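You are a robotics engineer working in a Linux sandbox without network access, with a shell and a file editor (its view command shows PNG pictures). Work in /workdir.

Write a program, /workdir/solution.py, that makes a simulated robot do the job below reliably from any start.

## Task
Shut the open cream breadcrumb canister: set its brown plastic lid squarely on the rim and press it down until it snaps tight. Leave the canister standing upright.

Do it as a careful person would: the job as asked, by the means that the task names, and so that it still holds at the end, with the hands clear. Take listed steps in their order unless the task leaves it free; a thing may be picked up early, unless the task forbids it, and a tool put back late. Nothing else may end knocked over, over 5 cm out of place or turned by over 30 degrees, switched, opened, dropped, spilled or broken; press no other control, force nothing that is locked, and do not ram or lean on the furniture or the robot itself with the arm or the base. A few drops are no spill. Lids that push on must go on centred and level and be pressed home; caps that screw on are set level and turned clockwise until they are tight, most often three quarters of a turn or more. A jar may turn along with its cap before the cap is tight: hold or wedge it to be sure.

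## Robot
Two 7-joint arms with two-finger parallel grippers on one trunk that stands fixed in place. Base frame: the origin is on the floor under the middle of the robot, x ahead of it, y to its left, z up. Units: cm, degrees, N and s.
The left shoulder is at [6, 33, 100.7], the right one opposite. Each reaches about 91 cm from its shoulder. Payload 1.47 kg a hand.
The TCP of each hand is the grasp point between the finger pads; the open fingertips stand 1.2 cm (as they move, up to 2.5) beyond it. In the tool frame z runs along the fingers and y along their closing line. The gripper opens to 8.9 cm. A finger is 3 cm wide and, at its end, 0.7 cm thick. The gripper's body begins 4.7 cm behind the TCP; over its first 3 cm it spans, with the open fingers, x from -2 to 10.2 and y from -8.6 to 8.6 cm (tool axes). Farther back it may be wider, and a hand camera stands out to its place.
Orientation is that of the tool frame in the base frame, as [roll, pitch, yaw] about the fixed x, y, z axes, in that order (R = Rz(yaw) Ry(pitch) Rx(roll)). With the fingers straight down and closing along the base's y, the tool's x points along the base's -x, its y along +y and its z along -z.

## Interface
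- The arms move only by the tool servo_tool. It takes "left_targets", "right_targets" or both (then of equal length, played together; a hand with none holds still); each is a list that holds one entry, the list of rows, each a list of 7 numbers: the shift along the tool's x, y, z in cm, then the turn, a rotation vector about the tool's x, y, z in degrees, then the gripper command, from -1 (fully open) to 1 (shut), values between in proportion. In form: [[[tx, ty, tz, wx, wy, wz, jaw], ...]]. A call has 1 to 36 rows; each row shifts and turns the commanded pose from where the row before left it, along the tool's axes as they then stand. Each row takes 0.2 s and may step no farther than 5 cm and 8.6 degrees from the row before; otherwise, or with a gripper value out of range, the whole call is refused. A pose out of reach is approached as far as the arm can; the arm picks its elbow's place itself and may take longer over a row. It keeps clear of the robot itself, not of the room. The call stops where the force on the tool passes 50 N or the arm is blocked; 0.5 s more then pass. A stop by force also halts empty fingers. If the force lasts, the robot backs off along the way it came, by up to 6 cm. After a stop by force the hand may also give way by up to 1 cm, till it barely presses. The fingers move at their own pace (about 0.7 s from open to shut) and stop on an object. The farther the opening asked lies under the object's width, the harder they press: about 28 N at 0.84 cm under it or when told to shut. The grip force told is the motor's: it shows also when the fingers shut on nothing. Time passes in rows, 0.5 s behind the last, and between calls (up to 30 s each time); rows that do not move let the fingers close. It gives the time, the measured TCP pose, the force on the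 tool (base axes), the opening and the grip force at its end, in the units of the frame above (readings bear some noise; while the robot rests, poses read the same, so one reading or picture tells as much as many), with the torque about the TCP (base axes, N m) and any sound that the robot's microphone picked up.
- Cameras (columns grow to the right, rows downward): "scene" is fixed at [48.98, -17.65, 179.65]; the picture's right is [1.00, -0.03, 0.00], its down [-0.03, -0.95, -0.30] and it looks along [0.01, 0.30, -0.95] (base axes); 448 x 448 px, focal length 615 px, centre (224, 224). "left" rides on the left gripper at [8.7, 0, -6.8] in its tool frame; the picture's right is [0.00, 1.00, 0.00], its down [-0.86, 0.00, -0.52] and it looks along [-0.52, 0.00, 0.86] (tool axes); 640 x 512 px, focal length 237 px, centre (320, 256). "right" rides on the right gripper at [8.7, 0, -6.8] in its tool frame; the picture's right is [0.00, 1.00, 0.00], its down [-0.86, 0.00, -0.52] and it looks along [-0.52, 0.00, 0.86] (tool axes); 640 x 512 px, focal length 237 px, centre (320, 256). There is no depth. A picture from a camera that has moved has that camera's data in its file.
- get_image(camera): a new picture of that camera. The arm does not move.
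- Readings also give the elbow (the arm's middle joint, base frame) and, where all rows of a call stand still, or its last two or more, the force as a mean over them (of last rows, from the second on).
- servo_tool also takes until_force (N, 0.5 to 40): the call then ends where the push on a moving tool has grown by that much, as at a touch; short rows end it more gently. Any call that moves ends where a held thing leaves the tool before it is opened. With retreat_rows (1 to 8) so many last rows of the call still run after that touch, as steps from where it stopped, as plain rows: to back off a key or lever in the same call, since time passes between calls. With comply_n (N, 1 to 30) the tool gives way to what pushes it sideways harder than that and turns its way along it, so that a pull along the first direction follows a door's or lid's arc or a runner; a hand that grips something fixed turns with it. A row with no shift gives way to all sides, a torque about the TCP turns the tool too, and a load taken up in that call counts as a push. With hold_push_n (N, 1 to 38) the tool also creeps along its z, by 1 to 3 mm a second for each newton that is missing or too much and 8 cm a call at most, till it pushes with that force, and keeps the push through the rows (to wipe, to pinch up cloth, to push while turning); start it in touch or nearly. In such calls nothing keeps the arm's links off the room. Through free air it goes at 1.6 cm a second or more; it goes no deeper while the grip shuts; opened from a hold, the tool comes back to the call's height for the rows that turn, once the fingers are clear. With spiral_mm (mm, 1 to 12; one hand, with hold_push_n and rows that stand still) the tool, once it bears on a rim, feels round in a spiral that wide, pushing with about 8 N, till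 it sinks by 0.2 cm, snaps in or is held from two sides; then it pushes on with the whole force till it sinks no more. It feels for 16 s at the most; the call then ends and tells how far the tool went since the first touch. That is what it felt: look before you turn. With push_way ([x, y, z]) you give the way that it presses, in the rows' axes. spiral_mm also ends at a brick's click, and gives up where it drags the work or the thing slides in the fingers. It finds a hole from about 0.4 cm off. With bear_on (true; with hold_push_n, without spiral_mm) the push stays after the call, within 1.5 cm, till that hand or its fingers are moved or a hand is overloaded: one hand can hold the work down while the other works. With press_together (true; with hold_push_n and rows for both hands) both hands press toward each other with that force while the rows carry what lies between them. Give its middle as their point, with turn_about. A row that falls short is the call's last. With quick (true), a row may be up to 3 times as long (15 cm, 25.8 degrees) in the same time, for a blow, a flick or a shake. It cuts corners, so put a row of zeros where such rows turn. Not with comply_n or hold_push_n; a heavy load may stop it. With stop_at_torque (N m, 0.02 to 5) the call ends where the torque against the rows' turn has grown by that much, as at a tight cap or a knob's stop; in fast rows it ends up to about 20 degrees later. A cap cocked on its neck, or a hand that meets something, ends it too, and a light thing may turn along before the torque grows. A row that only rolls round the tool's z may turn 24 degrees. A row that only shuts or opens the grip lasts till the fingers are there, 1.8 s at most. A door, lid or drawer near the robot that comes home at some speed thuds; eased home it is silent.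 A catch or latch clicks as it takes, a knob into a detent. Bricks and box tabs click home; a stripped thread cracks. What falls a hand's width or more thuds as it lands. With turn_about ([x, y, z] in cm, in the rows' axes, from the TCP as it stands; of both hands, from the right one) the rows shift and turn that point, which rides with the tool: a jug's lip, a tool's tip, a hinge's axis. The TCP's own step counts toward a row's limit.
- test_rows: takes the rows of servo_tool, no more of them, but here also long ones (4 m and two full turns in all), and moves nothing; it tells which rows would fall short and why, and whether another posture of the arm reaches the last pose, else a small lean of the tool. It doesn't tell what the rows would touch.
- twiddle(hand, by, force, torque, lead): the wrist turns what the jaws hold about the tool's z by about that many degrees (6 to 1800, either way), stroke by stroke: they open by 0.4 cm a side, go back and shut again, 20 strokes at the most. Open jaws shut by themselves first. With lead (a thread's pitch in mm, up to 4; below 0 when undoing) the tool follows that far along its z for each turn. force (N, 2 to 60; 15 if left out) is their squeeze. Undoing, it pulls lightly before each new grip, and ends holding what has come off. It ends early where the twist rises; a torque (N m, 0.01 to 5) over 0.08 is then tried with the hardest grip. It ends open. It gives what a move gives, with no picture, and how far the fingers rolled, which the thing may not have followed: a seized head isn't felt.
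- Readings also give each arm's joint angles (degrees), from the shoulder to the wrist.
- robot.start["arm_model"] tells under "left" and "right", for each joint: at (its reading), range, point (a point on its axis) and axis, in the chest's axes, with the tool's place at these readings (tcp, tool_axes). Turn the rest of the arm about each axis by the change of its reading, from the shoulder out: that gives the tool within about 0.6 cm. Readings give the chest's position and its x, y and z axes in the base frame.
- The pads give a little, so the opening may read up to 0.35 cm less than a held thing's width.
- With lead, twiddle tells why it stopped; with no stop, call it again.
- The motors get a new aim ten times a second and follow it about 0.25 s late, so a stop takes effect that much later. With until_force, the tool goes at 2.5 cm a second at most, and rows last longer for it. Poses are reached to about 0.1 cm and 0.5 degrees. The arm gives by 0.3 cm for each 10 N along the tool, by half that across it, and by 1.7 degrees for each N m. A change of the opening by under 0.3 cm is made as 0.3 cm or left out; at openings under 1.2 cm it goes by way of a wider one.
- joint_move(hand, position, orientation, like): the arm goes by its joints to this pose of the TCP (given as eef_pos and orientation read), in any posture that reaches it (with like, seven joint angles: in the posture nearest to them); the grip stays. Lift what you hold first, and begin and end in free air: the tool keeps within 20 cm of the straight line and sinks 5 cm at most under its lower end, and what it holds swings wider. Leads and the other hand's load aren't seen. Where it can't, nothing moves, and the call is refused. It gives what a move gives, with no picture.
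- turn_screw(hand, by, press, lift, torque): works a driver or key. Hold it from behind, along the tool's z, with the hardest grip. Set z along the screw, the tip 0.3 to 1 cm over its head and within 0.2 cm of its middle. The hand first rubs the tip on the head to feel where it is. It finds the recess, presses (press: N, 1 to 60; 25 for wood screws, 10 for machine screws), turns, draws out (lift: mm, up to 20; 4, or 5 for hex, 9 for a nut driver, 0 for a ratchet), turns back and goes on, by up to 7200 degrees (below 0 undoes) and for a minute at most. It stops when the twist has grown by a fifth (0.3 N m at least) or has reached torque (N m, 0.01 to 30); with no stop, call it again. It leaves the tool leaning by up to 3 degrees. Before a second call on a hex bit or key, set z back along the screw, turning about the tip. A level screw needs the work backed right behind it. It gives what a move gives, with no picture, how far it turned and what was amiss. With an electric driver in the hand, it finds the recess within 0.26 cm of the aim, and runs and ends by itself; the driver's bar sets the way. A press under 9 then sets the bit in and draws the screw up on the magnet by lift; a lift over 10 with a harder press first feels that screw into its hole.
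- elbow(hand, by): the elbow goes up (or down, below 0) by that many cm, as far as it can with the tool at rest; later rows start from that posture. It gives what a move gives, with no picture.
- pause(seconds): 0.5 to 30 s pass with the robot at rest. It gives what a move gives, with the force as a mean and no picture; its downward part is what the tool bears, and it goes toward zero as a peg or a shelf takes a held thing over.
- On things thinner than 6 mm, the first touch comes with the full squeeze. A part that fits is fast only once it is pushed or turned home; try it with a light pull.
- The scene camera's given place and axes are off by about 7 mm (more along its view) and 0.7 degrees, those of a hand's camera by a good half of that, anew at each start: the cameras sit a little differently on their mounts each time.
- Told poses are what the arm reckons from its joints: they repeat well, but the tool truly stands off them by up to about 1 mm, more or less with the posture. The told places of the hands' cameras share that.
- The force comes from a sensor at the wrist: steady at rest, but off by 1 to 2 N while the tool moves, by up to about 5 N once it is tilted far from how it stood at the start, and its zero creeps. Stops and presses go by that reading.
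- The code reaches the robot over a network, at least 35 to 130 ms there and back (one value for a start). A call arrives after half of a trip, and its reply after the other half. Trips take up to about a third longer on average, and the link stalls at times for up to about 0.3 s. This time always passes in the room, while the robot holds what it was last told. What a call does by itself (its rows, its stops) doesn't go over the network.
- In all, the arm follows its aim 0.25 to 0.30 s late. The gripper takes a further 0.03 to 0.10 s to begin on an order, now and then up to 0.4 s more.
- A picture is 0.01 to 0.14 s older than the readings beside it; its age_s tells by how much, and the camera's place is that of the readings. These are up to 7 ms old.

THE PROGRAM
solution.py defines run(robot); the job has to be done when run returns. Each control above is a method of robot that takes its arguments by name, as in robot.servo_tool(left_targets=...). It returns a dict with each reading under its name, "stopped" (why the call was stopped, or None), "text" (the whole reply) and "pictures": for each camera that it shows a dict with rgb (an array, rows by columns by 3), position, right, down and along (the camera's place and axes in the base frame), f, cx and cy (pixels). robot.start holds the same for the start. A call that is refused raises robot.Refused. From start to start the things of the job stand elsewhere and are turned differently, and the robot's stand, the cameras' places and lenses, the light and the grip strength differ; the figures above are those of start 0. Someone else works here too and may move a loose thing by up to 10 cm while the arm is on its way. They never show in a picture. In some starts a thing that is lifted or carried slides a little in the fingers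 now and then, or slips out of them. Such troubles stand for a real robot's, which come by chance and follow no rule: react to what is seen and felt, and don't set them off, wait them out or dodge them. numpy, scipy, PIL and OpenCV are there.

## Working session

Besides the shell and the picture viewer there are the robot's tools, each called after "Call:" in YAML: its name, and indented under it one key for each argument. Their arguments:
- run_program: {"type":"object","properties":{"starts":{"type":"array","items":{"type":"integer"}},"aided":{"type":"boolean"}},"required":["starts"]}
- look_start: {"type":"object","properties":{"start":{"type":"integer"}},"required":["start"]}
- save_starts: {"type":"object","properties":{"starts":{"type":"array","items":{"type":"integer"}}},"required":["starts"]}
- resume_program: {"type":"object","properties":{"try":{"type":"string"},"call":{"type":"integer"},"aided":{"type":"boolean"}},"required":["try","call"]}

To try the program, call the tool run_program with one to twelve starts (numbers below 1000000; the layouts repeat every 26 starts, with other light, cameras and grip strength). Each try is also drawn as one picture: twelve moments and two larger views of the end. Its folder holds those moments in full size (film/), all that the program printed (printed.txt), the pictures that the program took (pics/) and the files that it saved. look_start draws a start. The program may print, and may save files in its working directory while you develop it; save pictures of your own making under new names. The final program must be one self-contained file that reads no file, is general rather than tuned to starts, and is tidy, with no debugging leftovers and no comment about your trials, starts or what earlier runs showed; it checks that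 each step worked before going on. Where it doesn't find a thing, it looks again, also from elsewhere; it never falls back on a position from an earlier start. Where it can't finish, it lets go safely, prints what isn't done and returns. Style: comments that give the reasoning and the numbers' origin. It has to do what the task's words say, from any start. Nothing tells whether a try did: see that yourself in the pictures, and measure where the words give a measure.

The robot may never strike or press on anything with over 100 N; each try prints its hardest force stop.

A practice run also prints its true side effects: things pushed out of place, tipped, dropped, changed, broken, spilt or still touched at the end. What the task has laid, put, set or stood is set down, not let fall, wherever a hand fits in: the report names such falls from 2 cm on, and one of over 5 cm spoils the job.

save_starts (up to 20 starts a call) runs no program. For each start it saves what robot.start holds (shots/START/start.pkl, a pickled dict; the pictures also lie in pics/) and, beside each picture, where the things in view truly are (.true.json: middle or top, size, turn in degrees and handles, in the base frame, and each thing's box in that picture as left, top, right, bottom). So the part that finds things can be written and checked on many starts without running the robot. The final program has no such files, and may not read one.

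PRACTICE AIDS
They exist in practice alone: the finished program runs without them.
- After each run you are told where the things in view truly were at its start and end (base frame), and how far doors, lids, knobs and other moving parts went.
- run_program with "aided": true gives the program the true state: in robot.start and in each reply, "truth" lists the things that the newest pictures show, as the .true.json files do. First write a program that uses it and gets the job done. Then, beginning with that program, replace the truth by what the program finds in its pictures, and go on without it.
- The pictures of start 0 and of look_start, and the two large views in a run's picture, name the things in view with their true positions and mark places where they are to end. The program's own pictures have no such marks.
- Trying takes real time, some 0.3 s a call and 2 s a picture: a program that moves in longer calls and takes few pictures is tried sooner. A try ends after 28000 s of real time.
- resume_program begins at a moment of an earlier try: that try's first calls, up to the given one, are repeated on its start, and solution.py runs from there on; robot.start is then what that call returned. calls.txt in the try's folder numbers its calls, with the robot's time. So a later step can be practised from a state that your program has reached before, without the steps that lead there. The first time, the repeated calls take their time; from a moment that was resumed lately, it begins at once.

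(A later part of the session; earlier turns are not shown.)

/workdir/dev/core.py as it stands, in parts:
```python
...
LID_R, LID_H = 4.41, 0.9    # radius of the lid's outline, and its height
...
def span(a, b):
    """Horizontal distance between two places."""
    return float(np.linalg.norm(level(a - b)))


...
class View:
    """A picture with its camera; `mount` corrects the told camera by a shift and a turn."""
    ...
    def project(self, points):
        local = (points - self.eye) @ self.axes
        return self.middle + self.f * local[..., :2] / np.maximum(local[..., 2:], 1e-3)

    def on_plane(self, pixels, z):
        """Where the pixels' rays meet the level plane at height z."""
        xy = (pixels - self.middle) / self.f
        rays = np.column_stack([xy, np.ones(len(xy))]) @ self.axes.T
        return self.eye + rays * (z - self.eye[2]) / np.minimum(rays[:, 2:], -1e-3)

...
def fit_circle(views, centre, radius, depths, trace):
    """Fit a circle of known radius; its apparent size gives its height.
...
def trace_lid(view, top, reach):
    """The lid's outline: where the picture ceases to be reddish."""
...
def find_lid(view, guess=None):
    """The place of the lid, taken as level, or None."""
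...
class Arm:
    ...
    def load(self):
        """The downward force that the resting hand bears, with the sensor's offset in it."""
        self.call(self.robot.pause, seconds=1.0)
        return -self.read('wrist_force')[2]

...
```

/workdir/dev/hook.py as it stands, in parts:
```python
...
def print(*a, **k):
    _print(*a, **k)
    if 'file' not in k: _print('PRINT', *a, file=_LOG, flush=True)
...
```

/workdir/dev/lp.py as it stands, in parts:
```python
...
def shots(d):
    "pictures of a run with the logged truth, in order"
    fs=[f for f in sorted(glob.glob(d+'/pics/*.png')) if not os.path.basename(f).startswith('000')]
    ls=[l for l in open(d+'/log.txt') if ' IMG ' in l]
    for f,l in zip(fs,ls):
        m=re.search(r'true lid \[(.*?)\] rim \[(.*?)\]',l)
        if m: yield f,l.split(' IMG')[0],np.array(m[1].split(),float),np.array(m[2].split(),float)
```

```bash
cd /workdir && cat dev/hook.py && cat dev/lp.py && cat dev/t7.py && ls dev runs | head -100
```

```text
# ---- development wrapper
import sys as _sys, traceback as _tb
np.set_printoptions(precision=2, suppress=True, linewidth=220)
_LOG = open('log.txt', 'w')
_T = {}
def _l(*a): print(*a, file=_LOG, flush=True)
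def _who():
    f = _sys._getframe(2); names = []
    while f:
        s = f.f_locals.get('self')
        if isinstance(s, Job) and f.f_code.co_name not in ('do', 'one_round', '_w'): names.append(f.f_code.co_name)
        f = f.f_back
    return '/'.join(names[::-1])
class _Spy:
    def __init__(s, robot): s._r = robot; s.start = robot.start; s.Refused = robot.Refused; s.n = 0; s.side = 'left'
    def __getattr__(s, name):
        f = getattr(s._r, name)
        def g(**kw):
            r = f(**kw); s.n += 1
            for t in r.get('truth', []) or []:
                if t['name'] == 'breadcrumb canister': _T['rim'] = np.array([*t['centre'][:2], t['foot_top_z'][1], t['tilt']])
                if t['name'] == 'breadcrumb canister lid': _T['lid'] = np.array([*t['centre'][:2], t['centre'][2] + 0.5 * abs(np.cos(np.radians(t['tilt']))), t['tilt']])
            if name == 'get_image': _l(s.n, _who(), 'IMG', kw['camera'], 'true lid', _T.get('lid'), 'rim', _T.get('rim')); return r
            h = kw.get('hand') or ('left' if 'left_targets' in kw else 'right' if 'right_targets' in kw else s.side); s.side = h
            if name == 'pause' and not r.get('heard'): return r
            rows = kw.get(h + '_targets')
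            _l(s.n, _who(), name[:5], h[0], '' if rows is None else 'n%d' % len(rows[0]), {k[:7]: v for k, v in kw.items() if k in ('until_force', 'hold_push_n')} or '',
               np.array(r[h + '_eef_pos']), np.array(r[h + '_orientation']).round(1), 'F', np.array(r[h + '_wrist_force']), 'w', r[h + '_width'], 'q', [round(q) for q in r[h + '_joint angles']], 't', r['time'], (r['stopped'] or '')[:60], r.get('heard', ''))
            return r
        return g
def _wrap(name):
    f = getattr(Job, name)
    def _w(self, *a, **k):
        out = f(self, *a, **k)
        if name == 'try_seat': _l('  ## off', (self.arm.place + self.arm.axes @ self.held - self.rim))
        _l('  ==', name, 'lid', self.lid, 'rim', self.rim, 'tilt %.1f' % np.degrees(self.tilt.magnitude()), 'UPSIDE' if self.upside_down else '', 'held', self.held, '' if isinstance(out, (View, tuple)) else out, self.arm.mount if name in ('measure_rim', 'pick') else '')
        return out
    setattr(Job, name, _w)
for _n in ('survey', 'locate_lid', 'measure_rim', 'pick', 'see_held', 'check_rim', 'try_seat', 'press', 'canister_hangs_on', 'drag', 'turn_over', 'carry', 'canister_unmoved'): _wrap(_n)
_find_rim = find_rim
def find_rim(view, z):
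    r = _find_rim(view, z); _l('     rim seen', r); return r
_run = run
_print = print
def print(*a, **k):
    _print(*a, **k)
    if 'file' not in k: _print('PRINT', *a, file=_LOG, flush=True)
def run(robot):
    try: _run(_Spy(robot))
    except Exception: _l(_tb.format_exc()); raise
import json,re,glob,os,sys,numpy as np
from PIL import Image
def load(f):
    j=json.load(open(f[:-4]+'.json')); j['rgb']=np.array(Image.open(f).convert('RGB')); return j
def shots(d):
    "pictures of a run with the logged truth, in order"
    fs=[f for f in sorted(glob.glob(d+'/pics/*.png')) if not os.path.basename(f).startswith('000')]
    ls=[l for l in open(d+'/log.txt') if ' IMG ' in l]
    for f,l in zip(fs,ls):
        m=re.search(r'true lid \[(.*?)\] rim \[(.*?)\]',l)
        if m: yield f,l.split(' IMG')[0],np.array(m[1].split(),float),np.array(m[2].split(),float)
import sys, pickle, json, glob, time; sys.path.insert(0,'dev')
from core import *
np.set_printoptions(precision=2, suppress=True, linewidth=190)
def tru(things,n):
    for t in things:
        if t['name']==n: return np.array([*t['centre'][:2], t['foot_top_z'][1]])
def rep(f,t,tol): return '-' if f is None else ('ok' if t is not None and span(f,t)<tol and abs(f[2]-t[2])<tol+1 else 'BAD%s'%f)
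from collections import Counter
cnt=Counter(); t0=time.time(); n=0
for d in sorted(glob.glob('shots/*'),key=lambda s:int(s.split('/')[1])):
    S=pickle.load(open(d+'/start.pkl','rb')); th=json.load(open(d+'/pics/000_scene.true.json'))['things']
    L=tru(th,'breadcrumb canister lid'); C=tru(th,'breadcrumb canister')
    for cam in ('scene','left','right'):
        v=View(S['pictures'][cam]); a=rep(find_lid(v),L,3); b=rep(find_rim(v,102+np.random.uniform(-2.5,2.5)),C,3); n+=1
        cnt[cam,'lid',a[:3]]+=1; cnt[cam,'rim',b[:3]]+=1
        if 'BAD' in a+b or (cam=='scene' and '-' in a+b): print(d,cam,a,b)
for st in range(1,13):
    for s in pickle.load(open(f'runs/009_start{st}/shots.pkl','rb')):
        v=View(s['pic']); L=tru(s['truth'],'breadcrumb canister lid'); C=tru(s['truth'],'breadcrumb canister')
        a=rep(find_lid(v),L,1.6); b=rep(find_rim(v,102+np.random.uniform(-1,1)),C,1.6); n+=1
        cnt[s['tag'],'lid',a[:3]]+=1; cnt[s['tag'],'rim',b[:3]]+=1
        if 'BAD' in a+b: print(st,s['tag'],a,L,b,C)
tags=list(dict.fromkeys(k[0] for k in cnt))
for t in tags: print(t,{k[1:]:v for k,v in sorted(cnt.items()) if k[0]==t})
print((time.time()-t0)/n)
dev:
core.py
core_v1.py
e1.py
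e2.py
e3.py
e4.py
e5.py
e6.py
e7.py
e8.py
ev.py
hook.py
lib0.py
lib1.py
lp.py
m.png
t1.py
t2.py
t3.py
t4.py
t5.py
t6.py
t7.py
v1.py
v2.py
x1.py
x2.py
x3.py
x4.py
x5.py

runs:
002_start0
003_start0
004_start0
005_start0
006_start0
007_start0
008_start0
009_start1
009_start10
009_start11
009_start12
009_start2
009_start3
009_start4
009_start5
009_start6
009_start7
009_start8
009_start9
012_start6
013_start0
013_start1
013_start10
013_start11
013_start12
013_start2
013_start3
013_start4
013_start5
013_start7
013_start8
013_start9
014_start12
015_start12
016_start5
017_start12
018_start5
019_start0
019_start1
019_start10
019_start11
019_start12
019_start2
019_start3
019_start4
019_start6
019_start7
019_start8
019_start9
020_start8
020_start9
```

```bash
cd /workdir && grep -n -E "==|PRINT" runs/020_start8/log.txt | cut -c1-170 | head -70; grep -n -i "snap" runs/020_start8/log.txt | cut -c1-220
```

```text
2:  == survey lid [ 52.23 -14.93  92.27] rim [ 63.8    6.19 104.08] tilt 0.0  held None None 
9:  == locate_lid lid [ 52.4  -14.35  90.81] rim [ 63.8    6.19 104.08] tilt 5.8  held None None 
28:  == measure_rim lid [ 52.4  -14.35  90.81] rim [ 63.83   6.61 101.91] tilt 5.8  held None None [-0.15  0.29 -0.05  0.47  0.06  0.03]
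36:  == drag lid [ 58.3  -15.49  90.81] rim [ 63.83   6.61 101.91] tilt 5.8  held None None 
41:  == locate_lid lid [ 57.3  -15.49  90.88] rim [ 63.83   6.61 101.91] tilt 5.5  held None None 
48:  == measure_rim lid [ 57.3  -15.49  90.88] rim [ 63.84   6.61 101.88] tilt 5.5  held None None [-0.15  0.29 -0.05  0.47  0.06  0.03]
56:  == drag lid [ 63.21 -16.53  90.88] rim [ 63.84   6.61 101.88] tilt 5.5  held None None 
61:  == locate_lid lid [ 62.38 -16.78  90.89] rim [ 63.84   6.61 101.88] tilt 5.5  held None None 
68:  == measure_rim lid [ 62.38 -16.78  90.89] rim [ 63.84   6.6  101.91] tilt 5.5  held None None [-0.15  0.29 -0.05  0.47  0.06  0.03]
76:  == drag lid [ 68.36 -17.23  90.89] rim [ 63.84   6.6  101.91] tilt 5.5  held None None 
81:  == locate_lid lid [ 65.02 -16.95  90.88] rim [ 63.84   6.6  101.91] tilt 5.4  held None None 
88:  == measure_rim lid [ 65.02 -16.95  90.88] rim [ 63.84   6.6  101.9 ] tilt 5.4  held None None [-0.15  0.29 -0.05  0.47  0.06  0.03]
96:  == drag lid [ 70.96 -17.85  90.88] rim [ 63.84   6.6  101.9 ] tilt 5.4  held None None 
101:  == locate_lid lid [ 67.76 -17.4   90.86] rim [ 63.84   6.6  101.9 ] tilt 5.4  held None None 
108:  == measure_rim lid [ 67.76 -17.4   90.86] rim [ 63.83   6.61 101.9 ] tilt 5.4  held None None [-0.15  0.29 -0.05  0.47  0.06  0.03]
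118:  == drag lid [ 73.75 -17.78  90.86] rim [ 63.83   6.61 101.9 ] tilt 5.4  held None None 
128:  == locate_lid lid [ 70.41 -17.15  90.94] rim [ 63.83   6.61 101.9 ] tilt 5.8  held None None 
147:  == measure_rim lid [ 70.41 -17.15  90.94] rim [ 63.89   6.59 101.89] tilt 5.8  held None None [-0.13  0.24  0.    0.4  -0.05 -0.09]
156:  == drag lid [ 76.41 -17.1   90.94] rim [ 63.89   6.59 101.89] tilt 5.8  held None None 
161:  == locate_lid lid [ 73.65 -16.56  90.9 ] rim [ 63.89   6.59 101.89] tilt 6.0  held None None 
168:  == measure_rim lid [ 73.65 -16.56  90.9 ] rim [ 64.8    6.8  101.91] tilt 6.0  held None None [-0.13  0.24  0.    0.4  -0.05 -0.09]
178:  == drag lid [ 79.44 -18.12  90.9 ] rim [ 64.8    6.8  101.91] tilt 6.0  held None None 
190:  == locate_lid lid [ 74.66 -16.53  90.95] rim [ 64.8    6.8  101.91] tilt 6.2  held None None 
209:  == measure_rim lid [ 74.66 -16.53  90.95] rim [ 64.83   6.94 101.75] tilt 6.2  held None None [-0.01  0.15  0.13  0.22  0.11  0.06]
217:  == drag lid [ 79.29 -12.72  90.95] rim [ 64.83   6.94 101.75] tilt 6.2  held None None 
222:  == locate_lid lid [ 78.55 -13.78  90.76] rim [ 64.83   6.94 101.75] tilt 6.0  held None None 
229:  == measure_rim lid [ 78.55 -13.78  90.76] rim [ 64.83   6.96 101.74] tilt 6.0  held None None [-0.01  0.15  0.13  0.22  0.11  0.06]
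237:  == drag lid [82.83 -9.58 90.76] rim [ 64.83   6.96 101.74] tilt 6.0  held None None 
242:  == locate_lid lid [ 82.3  -10.66  90.73] rim [ 64.83   6.96 101.74] tilt 0.0  held None None 
249:  == measure_rim lid [ 82.3  -10.66  90.73] rim [ 64.87   6.95 101.7 ] tilt 0.0  held None None [-0.01  0.15  0.13  0.22  0.11  0.06]
260:  == see_held lid [ 82.16 -10.79  90.73] rim [ 64.72   6.85 101.89] tilt 0.0  held [-0.08  0.08  1.7 ]  
261:  == pick lid [ 82.16 -10.79  90.73] rim [ 64.72   6.85 101.89] tilt 0.0  held [-0.08  0.08  1.7 ] None [ 0.    0.28 -0.09  0.22  0.08  0.11]
264:  == canister_unmoved lid [ 82.16 -10.79  90.73] rim [ 64.72   6.85 101.89] tilt 0.0  held [-0.08  0.08  1.7 ] True 
267:  == carry lid [ 64.67   6.84 103.77] rim [ 64.72   6.85 101.89] tilt 0.0  held [-0.08  0.08  1.7 ] None 
270:  == see_held lid [ 64.68   6.83 103.14] rim [ 64.72   6.85 101.89] tilt 0.0  held [-0.18  0.09  1.7 ]  
273:  == see_held lid [ 64.67   6.84 103.22] rim [ 64.72   6.85 101.89] tilt 0.0  held [-0.16  0.09  1.7 ]  
276:  == see_held lid [ 64.74   6.91 103.14] rim [ 64.72   6.85 101.89] tilt 0.0  held [-0.14  0.07  1.68]  
281:  == see_held lid [ 64.69   6.83 103.13] rim [ 64.72   6.85 101.89] tilt 0.0  held [-0.13  0.11  1.69]  
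284:  == try_seat lid [ 64.69   6.85 102.24] rim [ 64.72   6.85 101.89] tilt 0.0  held [-0.13  0.11  1.69] True 
292:  == locate_lid lid [ 64.68   6.87 102.24] rim [ 64.68   6.87 101.89] tilt 0.7  held None None 
301:  == press lid [ 64.68   6.87 102.24] rim [ 64.68   6.87 101.89] tilt 0.7  held None None 
306:  == locate_lid lid [ 64.7    6.92 102.25] rim [ 64.7    6.92 101.89] tilt 0.6  held None None 
307:PRINT Done: the lid is snapped tight and the canister stands upright.
285:271 place_lid/let_go servo r n1  [ 63.71   6.31 103.51] [179.9 -45.1  34.1] F [ 1.1 -0.9  0. ] w 8.89 q [23, 18, 12, 104, -11, 14, 8] t 477.9  snap
307:PRINT Done: the lid is snapped tight and the canister stands upright.
```

```bash
cd /workdir && grep -n "IMG" runs/020_start8/log.txt | awk '{ $1=$1; print }' | cut -c1-170 | sed -n 1,80p
```

```text
6:5 locate_lid/search IMG left true lid [ 52.3 -14.1 90.9 0. ] rim [ 63.8 6.7 102. 0. ]
8:8 locate_lid IMG left true lid [ 52.3 -14.1 90.9 0. ] rim [ 63.8 6.7 102. 0. ]
11:11 measure_rim/search_rim/search IMG left true lid [ 52.3 -14.1 90.9 0. ] rim [ 63.8 6.7 102. 0. ]
14:14 measure_rim IMG left true lid [ 52.3 -14.1 90.9 0. ] rim [ 63.8 6.7 102. 0. ]
17:17 measure_rim IMG left true lid [ 52.3 -14.1 90.9 0. ] rim [ 63.8 6.7 102. 0. ]
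20:20 measure_rim IMG left true lid [ 52.3 -14.1 90.9 0. ] rim [ 63.8 6.7 102. 0. ]
23:23 measure_rim IMG left true lid [ 52.3 -14.1 90.9 0. ] rim [ 63.8 6.7 102. 0. ]
26:26 measure_rim IMG left true lid [ 52.3 -14.1 90.9 0. ] rim [ 63.8 6.7 102. 0. ]
38:36 locate_lid/search IMG left true lid [ 57.2 -15.4 90.9 0. ] rim [ 63.8 6.7 102. 0. ]
40:39 locate_lid IMG left true lid [ 57.2 -15.4 90.9 0. ] rim [ 63.8 6.7 102. 0. ]
43:42 measure_rim/search_rim/search IMG left true lid [ 57.2 -15.4 90.9 0. ] rim [ 63.8 6.7 102. 0. ]
46:45 measure_rim IMG left true lid [ 57.2 -15.4 90.9 0. ] rim [ 63.8 6.7 102. 0. ]
58:55 locate_lid/search IMG left true lid [ 62.2 -16.7 90.9 0. ] rim [ 63.8 6.7 102. 0. ]
60:58 locate_lid IMG left true lid [ 62.2 -16.7 90.9 0. ] rim [ 63.8 6.7 102. 0. ]
63:61 measure_rim/search_rim/search IMG left true lid [ 62.2 -16.7 90.9 0. ] rim [ 63.8 6.7 102. 0. ]
66:64 measure_rim IMG left true lid [ 62.2 -16.7 90.9 0. ] rim [ 63.8 6.7 102. 0. ]
78:74 locate_lid/search IMG left true lid [ 64.9 -16.8 90.9 0. ] rim [ 63.8 6.7 102. 0. ]
80:77 locate_lid IMG left true lid [ 64.9 -16.8 90.9 0. ] rim [ 63.8 6.7 102. 0. ]
83:80 measure_rim/search_rim/search IMG left true lid [ 64.9 -16.8 90.9 0. ] rim [ 63.8 6.7 102. 0. ]
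86:83 measure_rim IMG left true lid [ 64.9 -16.8 90.9 0. ] rim [ 63.8 6.7 102. 0. ]
98:93 locate_lid/search IMG left true lid [ 67.6 -17.3 90.9 0. ] rim [ 63.8 6.7 102. 0. ]
100:96 locate_lid IMG left true lid [ 67.6 -17.3 90.9 0. ] rim [ 63.8 6.7 102. 0. ]
103:99 measure_rim/search_rim/search IMG left true lid [ 67.6 -17.3 90.9 0. ] rim [ 63.8 6.7 102. 0. ]
106:102 measure_rim IMG left true lid [ 67.6 -17.3 90.9 0. ] rim [ 63.8 6.7 102. 0. ]
125:119 locate_lid/search IMG left true lid [ 70.2 -17.1 90.9 0. ] rim [ 63.8 6.7 102. 0. ]
127:122 locate_lid IMG left true lid [ 70.2 -17.1 90.9 0. ] rim [ 63.8 6.7 102. 0. ]
130:125 measure_rim/search_rim/search IMG left true lid [ 70.2 -17.1 90.9 0. ] rim [ 63.8 6.7 102. 0. ]
133:128 measure_rim IMG left true lid [ 70.2 -17.1 90.9 0. ] rim [ 63.8 6.7 102. 0. ]
136:131 measure_rim IMG left true lid [ 70.2 -17.1 90.9 0. ] rim [ 63.8 6.7 102. 0. ]
139:134 measure_rim IMG left true lid [ 70.2 -17.1 90.9 0. ] rim [ 63.8 6.7 102. 0. ]
142:137 measure_rim IMG left true lid [ 70.2 -17.1 90.9 0. ] rim [ 63.8 6.7 102. 0. ]
145:140 measure_rim IMG left true lid [ 70.2 -17.1 90.9 0. ] rim [ 63.8 6.7 102. 0. ]
158:151 locate_lid/search IMG left true lid [ 73.4 -16.5 90.9 0. ] rim [ 64.7 6.9 102. 0. ]
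160:154 locate_lid IMG left true lid [ 73.4 -16.5 90.9 0. ] rim [ 64.7 6.9 102. 0. ]
163:157 measure_rim/search_rim/search IMG left true lid [ 73.4 -16.5 90.9 0. ] rim [ 64.7 6.9 102. 0. ]
166:160 measure_rim IMG left true lid [ 73.4 -16.5 90.9 0. ] rim [ 64.7 6.9 102. 0. ]
185:177 locate_lid/search IMG right true lid [ 74.5 -16.6 90.9 0. ] rim [ 64.7 6.9 102. 0. ]
187:180 locate_lid/search IMG right true lid [ 74.5 -16.6 90.9 0. ] rim [ 64.7 6.9 102. 0. ]
189:183 locate_lid IMG right true lid [ 74.5 -16.6 90.9 0. ] rim [ 64.7 6.9 102. 0. ]
192:186 measure_rim/search_rim/search IMG right true lid [ 74.5 -16.6 90.9 0. ] rim [ 64.7 6.9 102. 0. ]
195:189 measure_rim IMG right true lid [ 74.5 -16.6 90.9 0. ] rim [ 64.7 6.9 102. 0. ]
198:192 measure_rim IMG right true lid [ 74.5 -16.6 90.9 0. ] rim [ 64.7 6.9 102. 0. ]
201:195 measure_rim IMG right true lid [ 74.5 -16.6 90.9 0. ] rim [ 64.7 6.9 102. 0. ]
204:198 measure_rim IMG right true lid [ 74.5 -16.6 90.9 0. ] rim [ 64.7 6.9 102. 0. ]
207:201 measure_rim IMG right true lid [ 74.5 -16.6 90.9 0. ] rim [ 64.7 6.9 102. 0. ]
219:211 locate_lid/search IMG right true lid [ 78.3 -13.8 90.9 0. ] rim [ 64.7 6.9 102. 0. ]
221:214 locate_lid IMG right true lid [ 78.3 -13.8 90.9 0. ] rim [ 64.7 6.9 102. 0. ]
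224:217 measure_rim/search_rim/search IMG right true lid [ 78.3 -13.8 90.9 0. ] rim [ 64.7 6.9 102. 0. ]
227:220 measure_rim IMG right true lid [ 78.3 -13.8 90.9 0. ] rim [ 64.7 6.9 102. 0. ]
239:230 locate_lid/search IMG right true lid [ 82. -10.7 90.9 0. ] rim [ 64.7 6.9 102. 0. ]
241:233 locate_lid IMG right true lid [ 82. -10.7 90.9 0. ] rim [ 64.7 6.9 102. 0. ]
244:236 measure_rim/search_rim/search IMG right true lid [ 82. -10.7 90.9 0. ] rim [ 64.7 6.9 102. 0. ]
247:239 measure_rim IMG right true lid [ 82. -10.7 90.9 0. ] rim [ 64.7 6.9 102. 0. ]
252:243 pick/see_lid IMG right true lid [ 82. -10.7 90.9 0. ] rim [ 64.7 6.9 102. 0. ]
257:249 pick/see_lid IMG right true lid [ 82.1 -10.8 90.9 0. ] rim [ 64.7 6.9 102. 0. ]
259:252 pick/see_held/see_lid IMG right true lid [ 82.1 -10.8 91. 0. ] rim [ 64.7 6.9 102. 0. ]
262:253 place_lid/canister_unmoved/scene IMG scene true lid [ 82.1 -10.8 91. 0. ] rim [ 64.7 6.9 102. 0. ]
269:258 place_lid/try_seat/see_held/see_lid IMG right true lid [ 64.7 6.9 103.4 0. ] rim [ 64.7 6.9 102. 0. ]
272:261 place_lid/try_seat/see_held/see_lid IMG right true lid [ 64.7 6.9 103.5 0. ] rim [ 64.7 6.9 102. 0. ]
275:264 place_lid/try_seat/see_held/see_lid IMG right true lid [ 64.7 7. 103.4 0. ] rim [ 64.7 6.9 102. 0. ]
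280:269 place_lid/try_seat/see_held/see_lid IMG right true lid [ 64.7 6.9 103.4 0. ] rim [ 64.7 6.9 102. 0. ]
289:276 locate_lid/search IMG right true lid [ 64.7 6.9 102.5 0. ] rim [ 64.7 6.9 102. 0. ]
291:279 locate_lid IMG right true lid [ 64.7 6.9 102.5 0. ] rim [ 64.7 6.9 102. 0. ]
303:290 locate_lid/search IMG right true lid [ 64.7 6.9 102.5 0. ] rim [ 64.7 6.9 102. 0. ]
305:293 locate_lid IMG right true lid [ 64.7 6.9 102.5 0. ] rim [ 64.7 6.9 102. 0. ]
```

```bash
cd /workdir && sed -n 146,158p runs/020_start8/log.txt | cut -c1-230; echo ...; sed -n 266,312p runs/020_start8/log.txt | grep -v IMG | cut -c1-230; echo; grep -E "try_seat|press|let_go" runs/020_start9/log.txt | cut -c1-200
```

```text
     rim seen [ 63.84   6.61 101.92]
  == measure_rim lid [ 70.41 -17.15  90.94] rim [ 63.89   6.59 101.89] tilt 5.8  held None None [-0.13  0.24  0.    0.4  -0.05 -0.09]
141 free_lid/drag/fingertips_on_lid servo l n9  [ 71.49 -16.46 107.98] [179.6 -57.1 -31.9] F [-2.  -0.3 -0.3] w 8.89 q [46, 40, -13, 72, 4, 12, 5] t 247.4  
142 free_lid/drag/fingertips_on_lid servo l n1  [ 71.51 -16.42 107.98] [179.6 -57.2 -31.8] F [-1.3  0.4 -0.5] w 0.0 q [46, 40, -13, 72, 4, 12, 5] t 248.8  
143 free_lid/drag/fingertips_on_lid servo l n5 {'until_f': 8.0} [ 71.7  -16.48  94.83] [-180.   -57.2  -31.9] F [-1.5  0.5  0. ] w 0.0 q [46, 49, -12, 78, 5, -4, 6] t 254.7  
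144 free_lid/drag/fingertips_on_lid servo l n33 {'until_f': 2} [ 71.7  -16.47  93.47] [-179.8  -56.8  -32.1] F [-1.4 -0.1  0.8] w 0.0 q [46, 50, -12, 78, 5, -4, 6] t 259.0 stopped in row 18 (left hand): the force on the tool chang
145 free_lid/drag servo l n20 {'hold_pu': 4} [ 77.52 -16.47  93.55] [-179.9  -56.9  -32.2] F [-5.4  2.3  4.1] w 0.0 q [38, 62, -6, 56, 4, 5, 3] t 263.6  
146 free_lid/drag servo l n15  [ 77.6  -16.44 107.37] [-179.9  -56.9  -32.1] F [-1.4  0.3 -0.1] w 0.0 q [38, 56, -6, 45, 3, 23, 3] t 267.3  
147 free_lid/drag servo l n1  [ 77.61 -16.43 107.9 ] [-179.9  -56.9  -32.1] F [-1.6  0.3 -0.3] w 0.0 q [38, 56, -6, 44, 3, 24, 3] t 268.1  
148 free_lid/drag servo l n1  [ 77.67 -16.45 108.01] [-179.9  -56.9  -32.1] F [-1.4  0.3 -0.3] w 8.89 q [38, 56, -6, 43, 3, 24, 3] t 269.5  
  == drag lid [ 76.41 -17.1   90.94] rim [ 63.89   6.59 101.89] tilt 5.8  held None None 
149 locate_lid/search servo l n2  [ 74.78 -16.01 109.79] [-179.6  -57.   -35.6] F [-1.5  0.4 -0.3] w 8.89 q [37, 45, -3, 59, 4, 19, -2] t 270.7  
151 locate_lid/search IMG left true lid [ 73.4 -16.5  90.9   0. ] rim [ 64.7   6.9 102.    0. ]
...
255 place_lid/carry servo r n10  [ 63.68   6.26 105.03] [-180.   -44.9   34.3] F [ 1.2 -0.9 -0.3] w 8.75 q [22, 17, 13, 103, -10, 16, 7] t 459.6  
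  == carry lid [ 64.67   6.84 103.77] rim [ 64.72   6.85 101.89] tilt 0.0  held [-0.08  0.08  1.7 ] None 
256 place_lid/try_seat servo r n2 {'until_f': 8.0} [ 63.73   6.29 104.46] [-180.   -44.9   34.3] F [ 1.1 -0.8 -0.4] w 8.75 q [22, 17, 13, 103, -10, 15, 7] t 460.6  
  == see_held lid [ 64.68   6.83 103.14] rim [ 64.72   6.85 101.89] tilt 0.0  held [-0.18  0.09  1.7 ]  
259 place_lid/try_seat servo r n1 {'until_f': 8.0} [ 63.7    6.32 104.57] [-179.9  -45.3   34.3] F [ 0.7 -0.7 -0.1] w 8.75 q [22, 17, 13, 104, -10, 15, 7] t 462.8  
  == see_held lid [ 64.67   6.84 103.22] rim [ 64.72   6.85 101.89] tilt 0.0  held [-0.16  0.09  1.7 ]  
262 place_lid/try_seat servo r n1 {'until_f': 8.0} [ 63.8    6.37 104.44] [179.9 -44.8  33.8] F [ 1.  -0.8 -0.3] w 8.75 q [23, 18, 12, 103, -11, 15, 9] t 465.0  
  == see_held lid [ 64.74   6.91 103.14] rim [ 64.72   6.85 101.89] tilt 0.0  held [-0.14  0.07  1.68]  
265 place_lid/try_seat servo r n1 {'until_f': 8.0} [ 63.77   6.26 104.58] [-180.   -44.8   34.3] F [ 1.  -0.8 -0.4] w 8.75 q [22, 17, 13, 103, -10, 15, 7] t 467.2  
266 place_lid/try_seat servo r n1 {'until_f': 8.0} [ 63.86   6.28 104.4 ] [-179.9  -45.3   34.3] F [ 1.2 -0.7 -0.1] w 8.75 q [22, 18, 13, 103, -10, 14, 7] t 468.0  
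267 place_lid/try_seat servo r n1 {'until_f': 8.0} [ 63.73   6.3  104.44] [179.9 -44.8  33.9] F [ 1.2 -0.8 -0.3] w 8.75 q [23, 17, 12, 103, -11, 15, 8] t 469.0  
  == see_held lid [ 64.69   6.83 103.13] rim [ 64.72   6.85 101.89] tilt 0.0  held [-0.13  0.11  1.69]  
270 place_lid/try_seat servo r n29 {'until_f': 2} [ 63.71   6.32 103.52] [179.9 -45.1  34.1] F [ 1.3 -1.   1. ] w 8.75 q [23, 18, 12, 104, -11, 13, 8] t 476.5 stopped in row 28 (right hand): the force on the tool change 
  ## off [-0.03 -0.    0.35]
  == try_seat lid [ 64.69   6.85 102.24] rim [ 64.72   6.85 101.89] tilt 0.0  held [-0.13  0.11  1.69] True 
271 place_lid/let_go servo r n1  [ 63.71   6.31 103.51] [179.9 -45.1  34.1] F [ 1.1 -0.9  0. ] w 8.89 q [23, 18, 12, 104, -11, 14, 8] t 477.9  snap
272 place_lid/let_go servo r n11 {'until_f': 8.0} [ 61.27   4.63 103.85] [179.9 -45.1  34.1] F [ 1.1 -1.   0.3] w 8.89 q [21, 12, 13, 111, -10, 12, 7] t 480.7  
273 place_lid/let_go servo r n5  [ 61.27   4.62 107.86] [179.9 -45.1  34.2] F [ 1.1 -0.8 -0.1] w 8.89 q [20, 10, 14, 108, -7, 18, 5] t 482.4  
274 locate_lid/search servo r n1  [ 63.     5.72 109.84] [179.9 -45.   34.1] F [ 1.1 -1.  -0.1] w 8.89 q [21, 13, 14, 100, -8, 22, 5] t 483.3  
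277 locate_lid servo r n4  [ 58.53  -3.32 107.87] [179.9 -45.2  29.9] F [ 1.5 -0.8 -0.1] w 8.89 q [16, -3, 14, 122, 3, 15, -2] t 486.3  
  == locate_lid lid [ 64.68   6.87 102.24] rim [ 64.68   6.87 101.89] tilt 0.7  held None None 
280 press/fingertips_on_lid servo r n4  [ 64.08   6.51 107.8 ] [180.  -44.8  34.1] F [ 0.8 -0.7 -0.6] w 8.89 q [21, 16, 14, 99, -10, 20, 7] t 489.3  
281 press/fingertips_on_lid servo r n1  [ 64.14   6.48 107.92] [180.  -45.   34.1] F [ 1.3 -0.9 -0.2] w 0.0 q [21, 16, 14, 99, -10, 20, 7] t 490.9  
282 press/fingertips_on_lid servo r n1 {'until_f': 8.0} [ 64.07   6.48 106.54] [180.  -45.   34.1] F [ 1.2 -0.8 -0.3] w 0.0 q [22, 17, 14, 100, -10, 18, 7] t 492.1  
283 press/fingertips_on_lid servo r n32 {'until_f': 2} [ 64.04   6.49 105.11] [-180.   -44.9   34.1] F [ 0.8 -1.2  0.7] w 0.0 q [22, 18, 13, 102, -11, 16, 8] t 496.4 stopped in row 18 (right hand): the force on the tool change 
284 press servo r n6 {'hold_pu': 25} [ 64.09   6.57 105.02] [179.9 -46.9  34.1] F [-3.6 -5.2 22.6] w 0.0 q [22, 18, 12, 103, -12, 13, 9] t 498.2  
285 press servo r n3  [ 64.17   6.6  105.3 ] [180.  -44.9  34.1] F [ 1.2 -1.  -0.3] w 0.0 q [22, 18, 13, 101, -11, 17, 8] t 499.4  
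286 press servo r n3  [ 64.14   6.61 107.98] [180.  -44.9  34.1] F [ 1.1 -0.9 -0.1] w 0.0 q [21, 17, 14, 98, -10, 21, 7] t 500.7  
287 press servo r n1  [ 64.15   6.61 108.  ] [180.  -44.9  34.1] F [ 1.3 -0.9 -0.1] w 8.89 q [21, 17, 14, 98, -10, 21, 7] t 502.1  
  == press lid [ 64.68   6.87 102.24] rim [ 64.68   6.87 101.89] tilt 0.7  held None None 
288 locate_lid/search servo r n1  [ 63.03   5.67 109.84] [180.  -45.   34.1] F [ 1.1 -1.   0. ] w 8.89 q [20, 13, 15, 100, -8, 22, 5] t 503.1  
291 locate_lid servo r n4  [ 58.55  -3.35 107.9 ] [-180.   -45.4   29.7] F [ 1.5 -1.  -0.3] w 8.89 q [15, -3, 14, 123, 3, 15, -2] t 506.0  
  == locate_lid lid [ 64.7    6.92 102.25] rim [ 64.7    6.92 101.89] tilt 0.6  held None None 
PRINT Done: the lid is snapped tight and the canister stands upright.
294 clear_hand/let_go servo r n1  [ 58.6   -3.35 107.87] [-180.   -45.2   29.7] F [ 1.5 -0.9  0. ] w 8.89 q [15, -3, 14, 122, 3, 15, -2] t 508.5  
295  servo r n8  [ 58.54  -3.34 115.64] [-180.   -45.2   29.7] F [ 1.5 -1.  -0.2] w 8.89 q [15, -6, 14, 113, 3, 28, -2] t 510.8  
296  joint r   [ 34.93 -40.03 123.68] [179.7 -45.1 -13.3] F [ 1.9 -0.5  0.1] w 8.89 q [-65, -39, 15, 108, -144, -73, 144] t 515.0  

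42 place_lid/try_seat servo l n3 {'until_f': 8.0} [ 70.34  26.47 104.51] [-179.8  -44.8   -5.9] F [-0.2  0.2 -0.4] w 8.67 q [2, 8, 4, 116, -2, 12, 2] t 80.1  
43 place_lid/try_seat servo l n1 {'until_f': 8.0} [ 70.35  26.49 104.67] [-179.8  -44.9   -5.9] F [-0.2  0.3 -0.2] w 8.67 q [2, 7, 4, 116, -2, 12, 2] t 81.0  
45 place_lid/try_seat/see_held/see_lid IMG left true lid [ 71.4  26.4 103.5   1. ] rim [ 71.5  26.4 102.    0. ]
46 place_lid/try_seat servo l n1 {'until_f': 8.0} [ 70.35  26.49 104.65] [-179.8  -44.9   -5.9] F [-0.1  0.3 -0.4] w 8.67 q [2, 7, 4, 116, -2, 12, 2] t 83.2  
48 place_lid/try_seat/see_held/see_lid IMG left true lid [ 71.4  26.4 103.5   1. ] rim [ 71.5  26.4 102.    0. ]
49 place_lid/try_seat servo l n1 {'until_f': 8.0} [ 70.47  26.49 104.65] [179.8 -45.3  -5.6] F [ 0.   0.2 -0.3] w 8.67 q [2, 8, 4, 116, -1, 11, 1] t 85.5  
51 place_lid/try_seat/see_held/see_lid IMG left true lid [ 71.5  26.4 103.5   0. ] rim [ 71.5  26.4 102.    0. ]
52 place_lid/try_seat servo l n1 {'until_f': 8.0} [ 70.33  26.46 104.56] [-179.8  -44.9   -6. ] F [-0.3 -0.1 -0.4] w 8.67 q [2, 8, 4, 116, -2, 12, 2] t 87.7  
54 place_lid/try_seat/see_held/see_lid IMG left true lid [ 71.4  26.4 103.4   1. ] rim [ 71.5  26.4 102.    0. ]
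55 place_lid/try_seat servo l n29 {'until_f': 2} [ 70.36  26.47 103.64] [-179.8  -44.9   -5.9] F [0.2 0.8 0.8] w 8.67 q [2, 8, 3, 117, -2, 10, 2] t 95.3 stopped in row 27 (left hand): the force on the
  == try_seat lid [ 71.4   26.35 102.34] rim [ 71.43  26.35 102.02] tilt 0.0  held [-0.17  0.01  1.66] True 
56 place_lid/let_go servo l n1  [ 70.36  26.46 103.65] [-179.8  -44.9   -5.9] F [-0.1  0.2 -0.1] w 8.88 q [2, 8, 3, 117, -2, 10, 2] t 96.7  
57 place_lid/let_go servo l n11 {'until_f': 8.0} [ 67.38  26.77 103.98] [-179.8  -44.9   -5.9] F [-0.1  0.4  0.1] w 8.88 q [2, 2, 4, 123, -1, 9, 1] t 99.6  
58 place_lid/let_go servo l n5  [ 67.41  26.77 108.01] [-179.8  -45.    -5.9] F [ 0.   0.3 -0.1] w 8.88 q [2, 0, 4, 119, 0, 16, 0] t 101.3  
65 press/fingertips_on_lid servo l n4  [ 70.74  26.34 108.08] [-179.9  -44.6   -6. ] F [-0.3  0.   0.7] w 8.88 q [2, 6, 4, 111, -1, 18, 1] t 108.4  
66 press/fingertips_on_lid servo l n1  [ 70.73  26.39 108.05] [-179.8  -44.6   -6. ] F [-0.3  0.4 -0.2] w 0.0 q [2, 6, 4, 111, -1, 18, 1] t 109.8  
67 press/fingertips_on_lid servo l n1 {'until_f': 8.0} [ 70.69  26.36 106.66] [179.8 -45.   -5.7] F [-0.2  0.4 -0.2] w 0.0 q [2, 7, 4, 113, -1, 15, 1] t 111.0  
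68 press/fingertips_on_lid servo l n32 {'until_f': 2} [ 70.71  26.32 105.21] [179.8 -45.   -5.8] F [-0.3  0.5  0.9] w 0.0 q [2, 8, 4, 115, -1, 13, 1] t 115.2 stopped in row 18 (left hand): the force o
69 press servo l n6 {'hold_pu': 25} [ 70.73  26.3  105.01] [-179.7  -47.2   -6.1] F [-6.8  1.4 23.6] w 0.0 q [2, 8, 4, 116, -2, 9, 2] t 117.0  snap
70 press servo l n4  [ 70.82  26.39 105.66] [-179.8  -45.3   -6.1] F [-0.3  0.7  0.1] w 0.0 q [2, 8, 4, 114, -2, 13, 1] t 118.7  
71 press servo l n3  [ 70.8   26.4  107.96] [-179.8  -45.3   -6.1] F [ 0.1  0.2 -0.1] w 0.0 q [2, 6, 4, 112, -1, 17, 1] t 119.9  
72 press servo l n1  [ 70.8   26.38 108.  ] [-179.8  -45.3   -6.1] F [-0.2  0.3 -0.3] w 8.88 q [2, 6, 4, 112, -1, 17, 1] t 121.4  
  == press lid [ 71.39  26.32 102.36] rim [ 71.39  26.32 102.02] tilt 0.6  held None None 
79 clear_hand/let_go servo l n1  [ 60.19  22.56 108.05] [-179.8  -45.2  -10.9] F [ 0.1  0.1 -0.3] w 8.88 q [5, -13, 6, 132, 3, 15, -2] t 127.7  
```

```bash
cd /workdir && ls runs/020_start8 | head; ls runs/020_start8/film; tail -20 runs/020_start8/printed.txt | cut -c1-400; sed -n 268,290p runs/020_start8/calls.txt | cut -c1-200
```

```text
calls.txt
film
film.png
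log.txt
pics
printed.txt
solution.py
00_0s.png
01_28s.png
02_55s.png
03_78s.png
04_104s.png
05_136s.png
06_176s.png
07_219s.png
08_274s.png
09_347s.png
10_437s.png
11_515s.png
Done: the lid is snapped tight and the canister stands upright.
268 470.1 s pause
269 470.2 s get_image
270 476.5 s servo_tool
271 477.9 s servo_tool
272 480.7 s servo_tool
273 482.4 s servo_tool
274 483.3 s servo_tool
275 484.4 s pause
276 484.5 s get_image
277 486.3 s servo_tool
278 487.4 s pause
279 487.5 s get_image
280 489.3 s servo_tool
281 490.9 s servo_tool
282 492.1 s servo_tool
283 496.4 s servo_tool
284 498.2 s servo_tool
285 499.4 s servo_tool
286 500.7 s servo_tool
287 502.1 s servo_tool
288 503.1 s servo_tool
289 504.2 s pause
290 504.4 s get_image
```

```bash
cd /workdir && cat > dev/t8.py <<'EOF'
import sys, pickle; sys.path.insert(0,'dev')
from core import *
np.set_printoptions(precision=2, suppress=True, linewidth=190)
def tru(things,n):
    for t in things:
        if t['name']==n: return np.array([*t['centre'][:2], t['foot_top_z'][1]])
tiles=[]
for st in range(1,13):
    for s in pickle.load(open(f'runs/009_start{st}/shots.pkl','rb')):
        v=View(s['pic']); L=tru(s['truth'],'breadcrumb canister lid')
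        if L is None: continue
        ang=np.degrees(np.arctan2(span(v.eye,L), v.eye[2]-L[2])); d=np.linalg.norm(v.eye-L)
        p=v.project(L)
        if 25<ang<50 and d<34 and 60<p[0]<580 and 60<p[1]<450:
            x,y=map(int,p); tiles.append((st,s['tag'],round(ang),cv2.resize(s['pic']['rgb'][y-56:y+56,x-56:x+56],None,fx=2,fy=2,interpolation=cv2.INTER_CUBIC)))
print([t[:3] for t in tiles])
seen=set(); T=[]
for t in tiles:
    if sum(1 for q in seen if q[0]==t[0])<2: seen.add(t[:2]); T.append(t[3])
while len(T)%6: T.append(T[0]*0)
from PIL import Image
Image.fromarray(np.vstack([np.hstack(T[i:i+6]) for i in range(0,len(T),6)])).save('dev/m.png')
EOF
python dev/t8.py
```

```text
[(1, 'on_back', 42), (2, 'can_over', 26), (2, 'can_roll-', 29), (2, 'on_back', 42), (3, 'can_roll-', 26), (4, 'on_back', 42), (5, 'can_side', 35), (5, 'on_back', 43), (6, 'can_side', 29), (6, 'on_back', 42), (7, 'can_roll+', 27), (7, 'can_roll-', 27), (7, 'on_back', 42), (8, 'can_side', 26), (8, 'on_back', 41), (9, 'on_back', 42), (10, 'can_side', 35), (10, 'on_back', 42), (11, 'on_back', 42)]
```

View /workdir/dev/m.png

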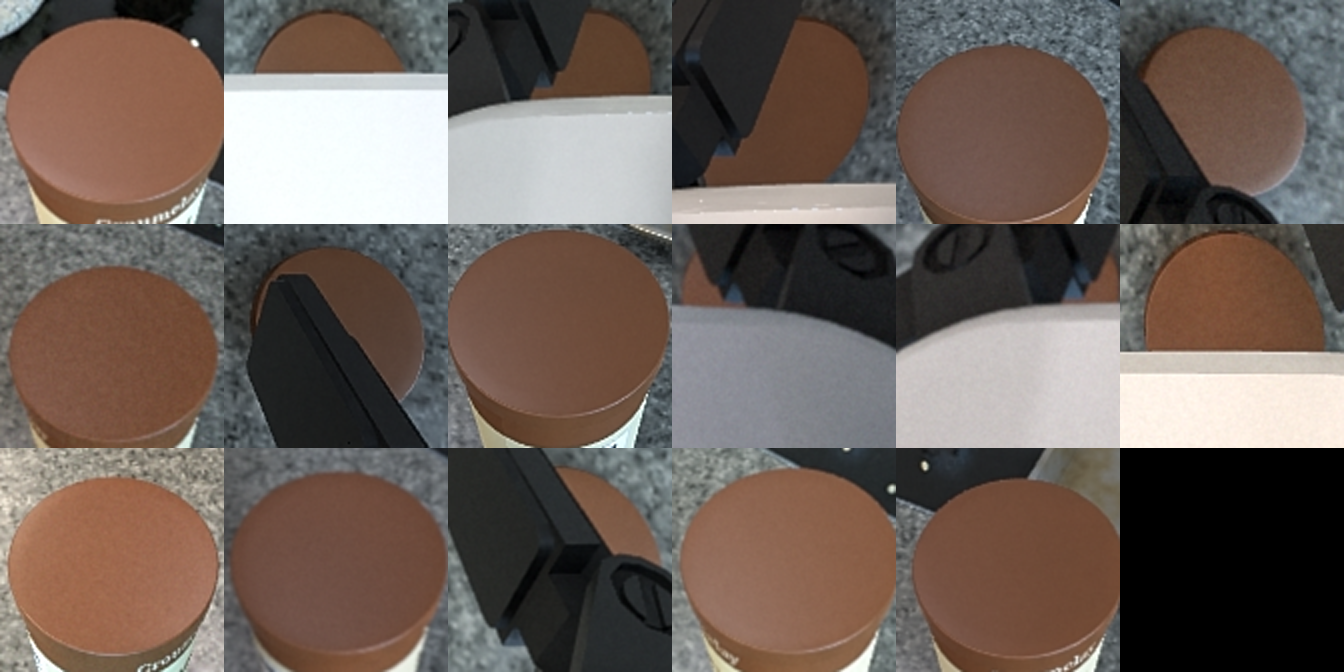

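```bash
cd /workdir && cat > dev/t9.py <<'EOF'
import sys, pickle, glob; sys.path.insert(0,'dev')
from core import *
from lp import *
np.set_printoptions(precision=2, suppress=True, linewidth=190)
def trace_top(view, top, reach):
    pixels = trace_lid(view, top, reach)
    points = view.on_plane(pixels, top[2])
    return pixels[np.sum((points - top) * (view.eye - points), axis=1) < 0]
M={('020_start8','left'):[-0.15,0.29,-0.05,0.47,0.06,0.03],('020_start8','right'):[0,0.28,-0.09,0.22,0.08,0.11]}
for d in ('020_start8','020_start9'):
    S=list(shots('runs/'+d))
    for a,b in zip(S,S[1:]):
        if a[1].endswith('locate_lid/search') and b[1].endswith('locate_lid'):
            side=a[0].split('_')[-1][:-4]; out=[]
            for m in (np.zeros(6), np.array(M.get((d,side),np.zeros(6)),float)):
                va,vb=View(load(a[0]),m),View(load(b[0]),m); l=find_lid(va)
                c,t,sh=fit_circle([va,vb],l,LID_R,(0,),trace_top); out.append('%s %s sh %.2f'%(c-a[2][:3],t.as_rotvec(degrees=True)[:2],sh))
            print(d[4:],side[0],a[2][2:],*out,sep=' | ')
EOF
python dev/t9.py; sed -n 1,60p dev/x5.py | head -70
```

```text
start8 | l | [90.9  0. ] | [ 0.07 -0.23 -0.28] [-0.38  2.55] sh 0.79 | [ 0.13 -0.12 -0.22] [-1.15  1.86] sh 0.79
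start8 | l | [90.9  0. ] | [ 0.01 -0.19 -0.25] [-0.11  2.92] sh 0.79 | [ 0.05 -0.07 -0.23] [-0.97  1.7 ] sh 0.79
start8 | l | [90.9  0. ] | [ 0.1  -0.19 -0.25] [-0.26  2.97] sh 0.79 | [ 0.13 -0.07 -0.22] [-1.06  1.6 ] sh 0.79
start8 | l | [90.9  0. ] | [-0.02 -0.26 -0.27] [0.12 1.46] sh 0.79 | [ 0.01 -0.13 -0.25] [-0.7  -0.07] sh 0.79
start8 | l | [90.9  0. ] | [ 0.04 -0.21 -0.25] [-0.31  2.67] sh 0.79 | [ 0.08 -0.08 -0.23] [-1.3   1.08] sh 0.79
start8 | l | [90.9  0. ] | [ 0.1  -0.17 -0.15] [-0.38  2.67] sh 0.78 | [ 0.14 -0.04 -0.19] [-1.19  0.95] sh 0.79
start8 | l | [90.9  0. ] | [ 0.11 -0.17 -0.18] [0.21 1.91] sh 0.79 | [ 0.14 -0.04 -0.22] [-0.51  0.25] sh 0.79
start8 | r | [90.9  0. ] | [ 0.11  0.01 -0.22] [-0.23  0.85] sh 0.79 | [-0.06 -0.06 -0.18] [-0.21  0.03] sh 0.79
start8 | r | [90.9  0. ] | [ 0.19 -0.   -0.22] [-0.42  1.36] sh 0.79 | [ 0.02 -0.08 -0.18] [-0.19  0.5 ] sh 0.79
start8 | r | [90.9  0. ] | [ 0.23  0.05 -0.19] [-2.05  0.07] sh 0.79 | [ 0.06 -0.03 -0.15] [-2.03 -0.83] sh 0.79
start8 | r | [102.5   0. ] | [ 0.16  0.12 -0.28] [-0.98  1.31] sh 0.81 | [-0.02 -0.02 -0.25] [-0.64  0.9 ] sh 0.81
start8 | r | [102.5   0. ] | [ 0.17  0.17 -0.27] [-1.38  0.43] sh 0.81 | [-0.    0.03 -0.23] [-1.01  0.15] sh 0.81
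start9 | l | [90.9  0. ] | [-0.05 -0.24  0.06] [3.07 1.98] sh 0.79 | [-0.05 -0.24  0.06] [3.07 1.98] sh 0.79
start9 | l | [102.5   0. ] | [ 0.16 -0.04  0.  ] [0.39 1.08] sh 0.81 | [ 0.16 -0.04  0.  ] [0.39 1.08] sh 0.81
start9 | l | [102.4   0. ] | [ 0.08 -0.1  -0.04] [-0.13  0.34] sh 0.82 | [ 0.08 -0.1  -0.04] [-0.13  0.34] sh 0.82
def _run(robot):
    J = Job(robot); J.survey(); k = 0; picks = 0
    while k < N and picks < 7:
        try:
            J.ready_arm(); J.locate_lid(); picks += 1; J.pick(); A = J.arm
            p0, R0, w0, j = A.place, A.axes, A.read('width'), 0
            _l('EV pick', 'w', w0, 'g', A.read('grasp_force'), 'true', _T['lid'])
            while k < N:
                a = A.place
                st = A.head_for(p0 + (13, 2)[j % 2] * UP, R0, STEP); k += 1; j += 1
                w = A.read('width')
                if st or w < 8.2:
                    A.look(); _l('EV drop', 'move', j, 'k', k, 'h', round(A.place[2] - p0[2], 1), 'true', _T['lid']); break
                if abs(w - w0) > 0.03:
                    A.look(); _l('EV slide', 'move', j, 'k', k, 'w', w, 'dz', round(_T['lid'][2] - 90.9 - (A.place[2] - p0[2]), 2), 'true', _T['lid']); w0 = w
            else:
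                A.look(); _l('EV end', 'move', j, 'dz', round(_T['lid'][2] - 90.9 - (A.place[2] - p0[2]), 2), 'true', _T['lid']); return
            J.held = None; J.let_go()
        except Setback as e:
            _l('EV setback', e, _T['lid']); picks += 1; J.clear_hand()
```

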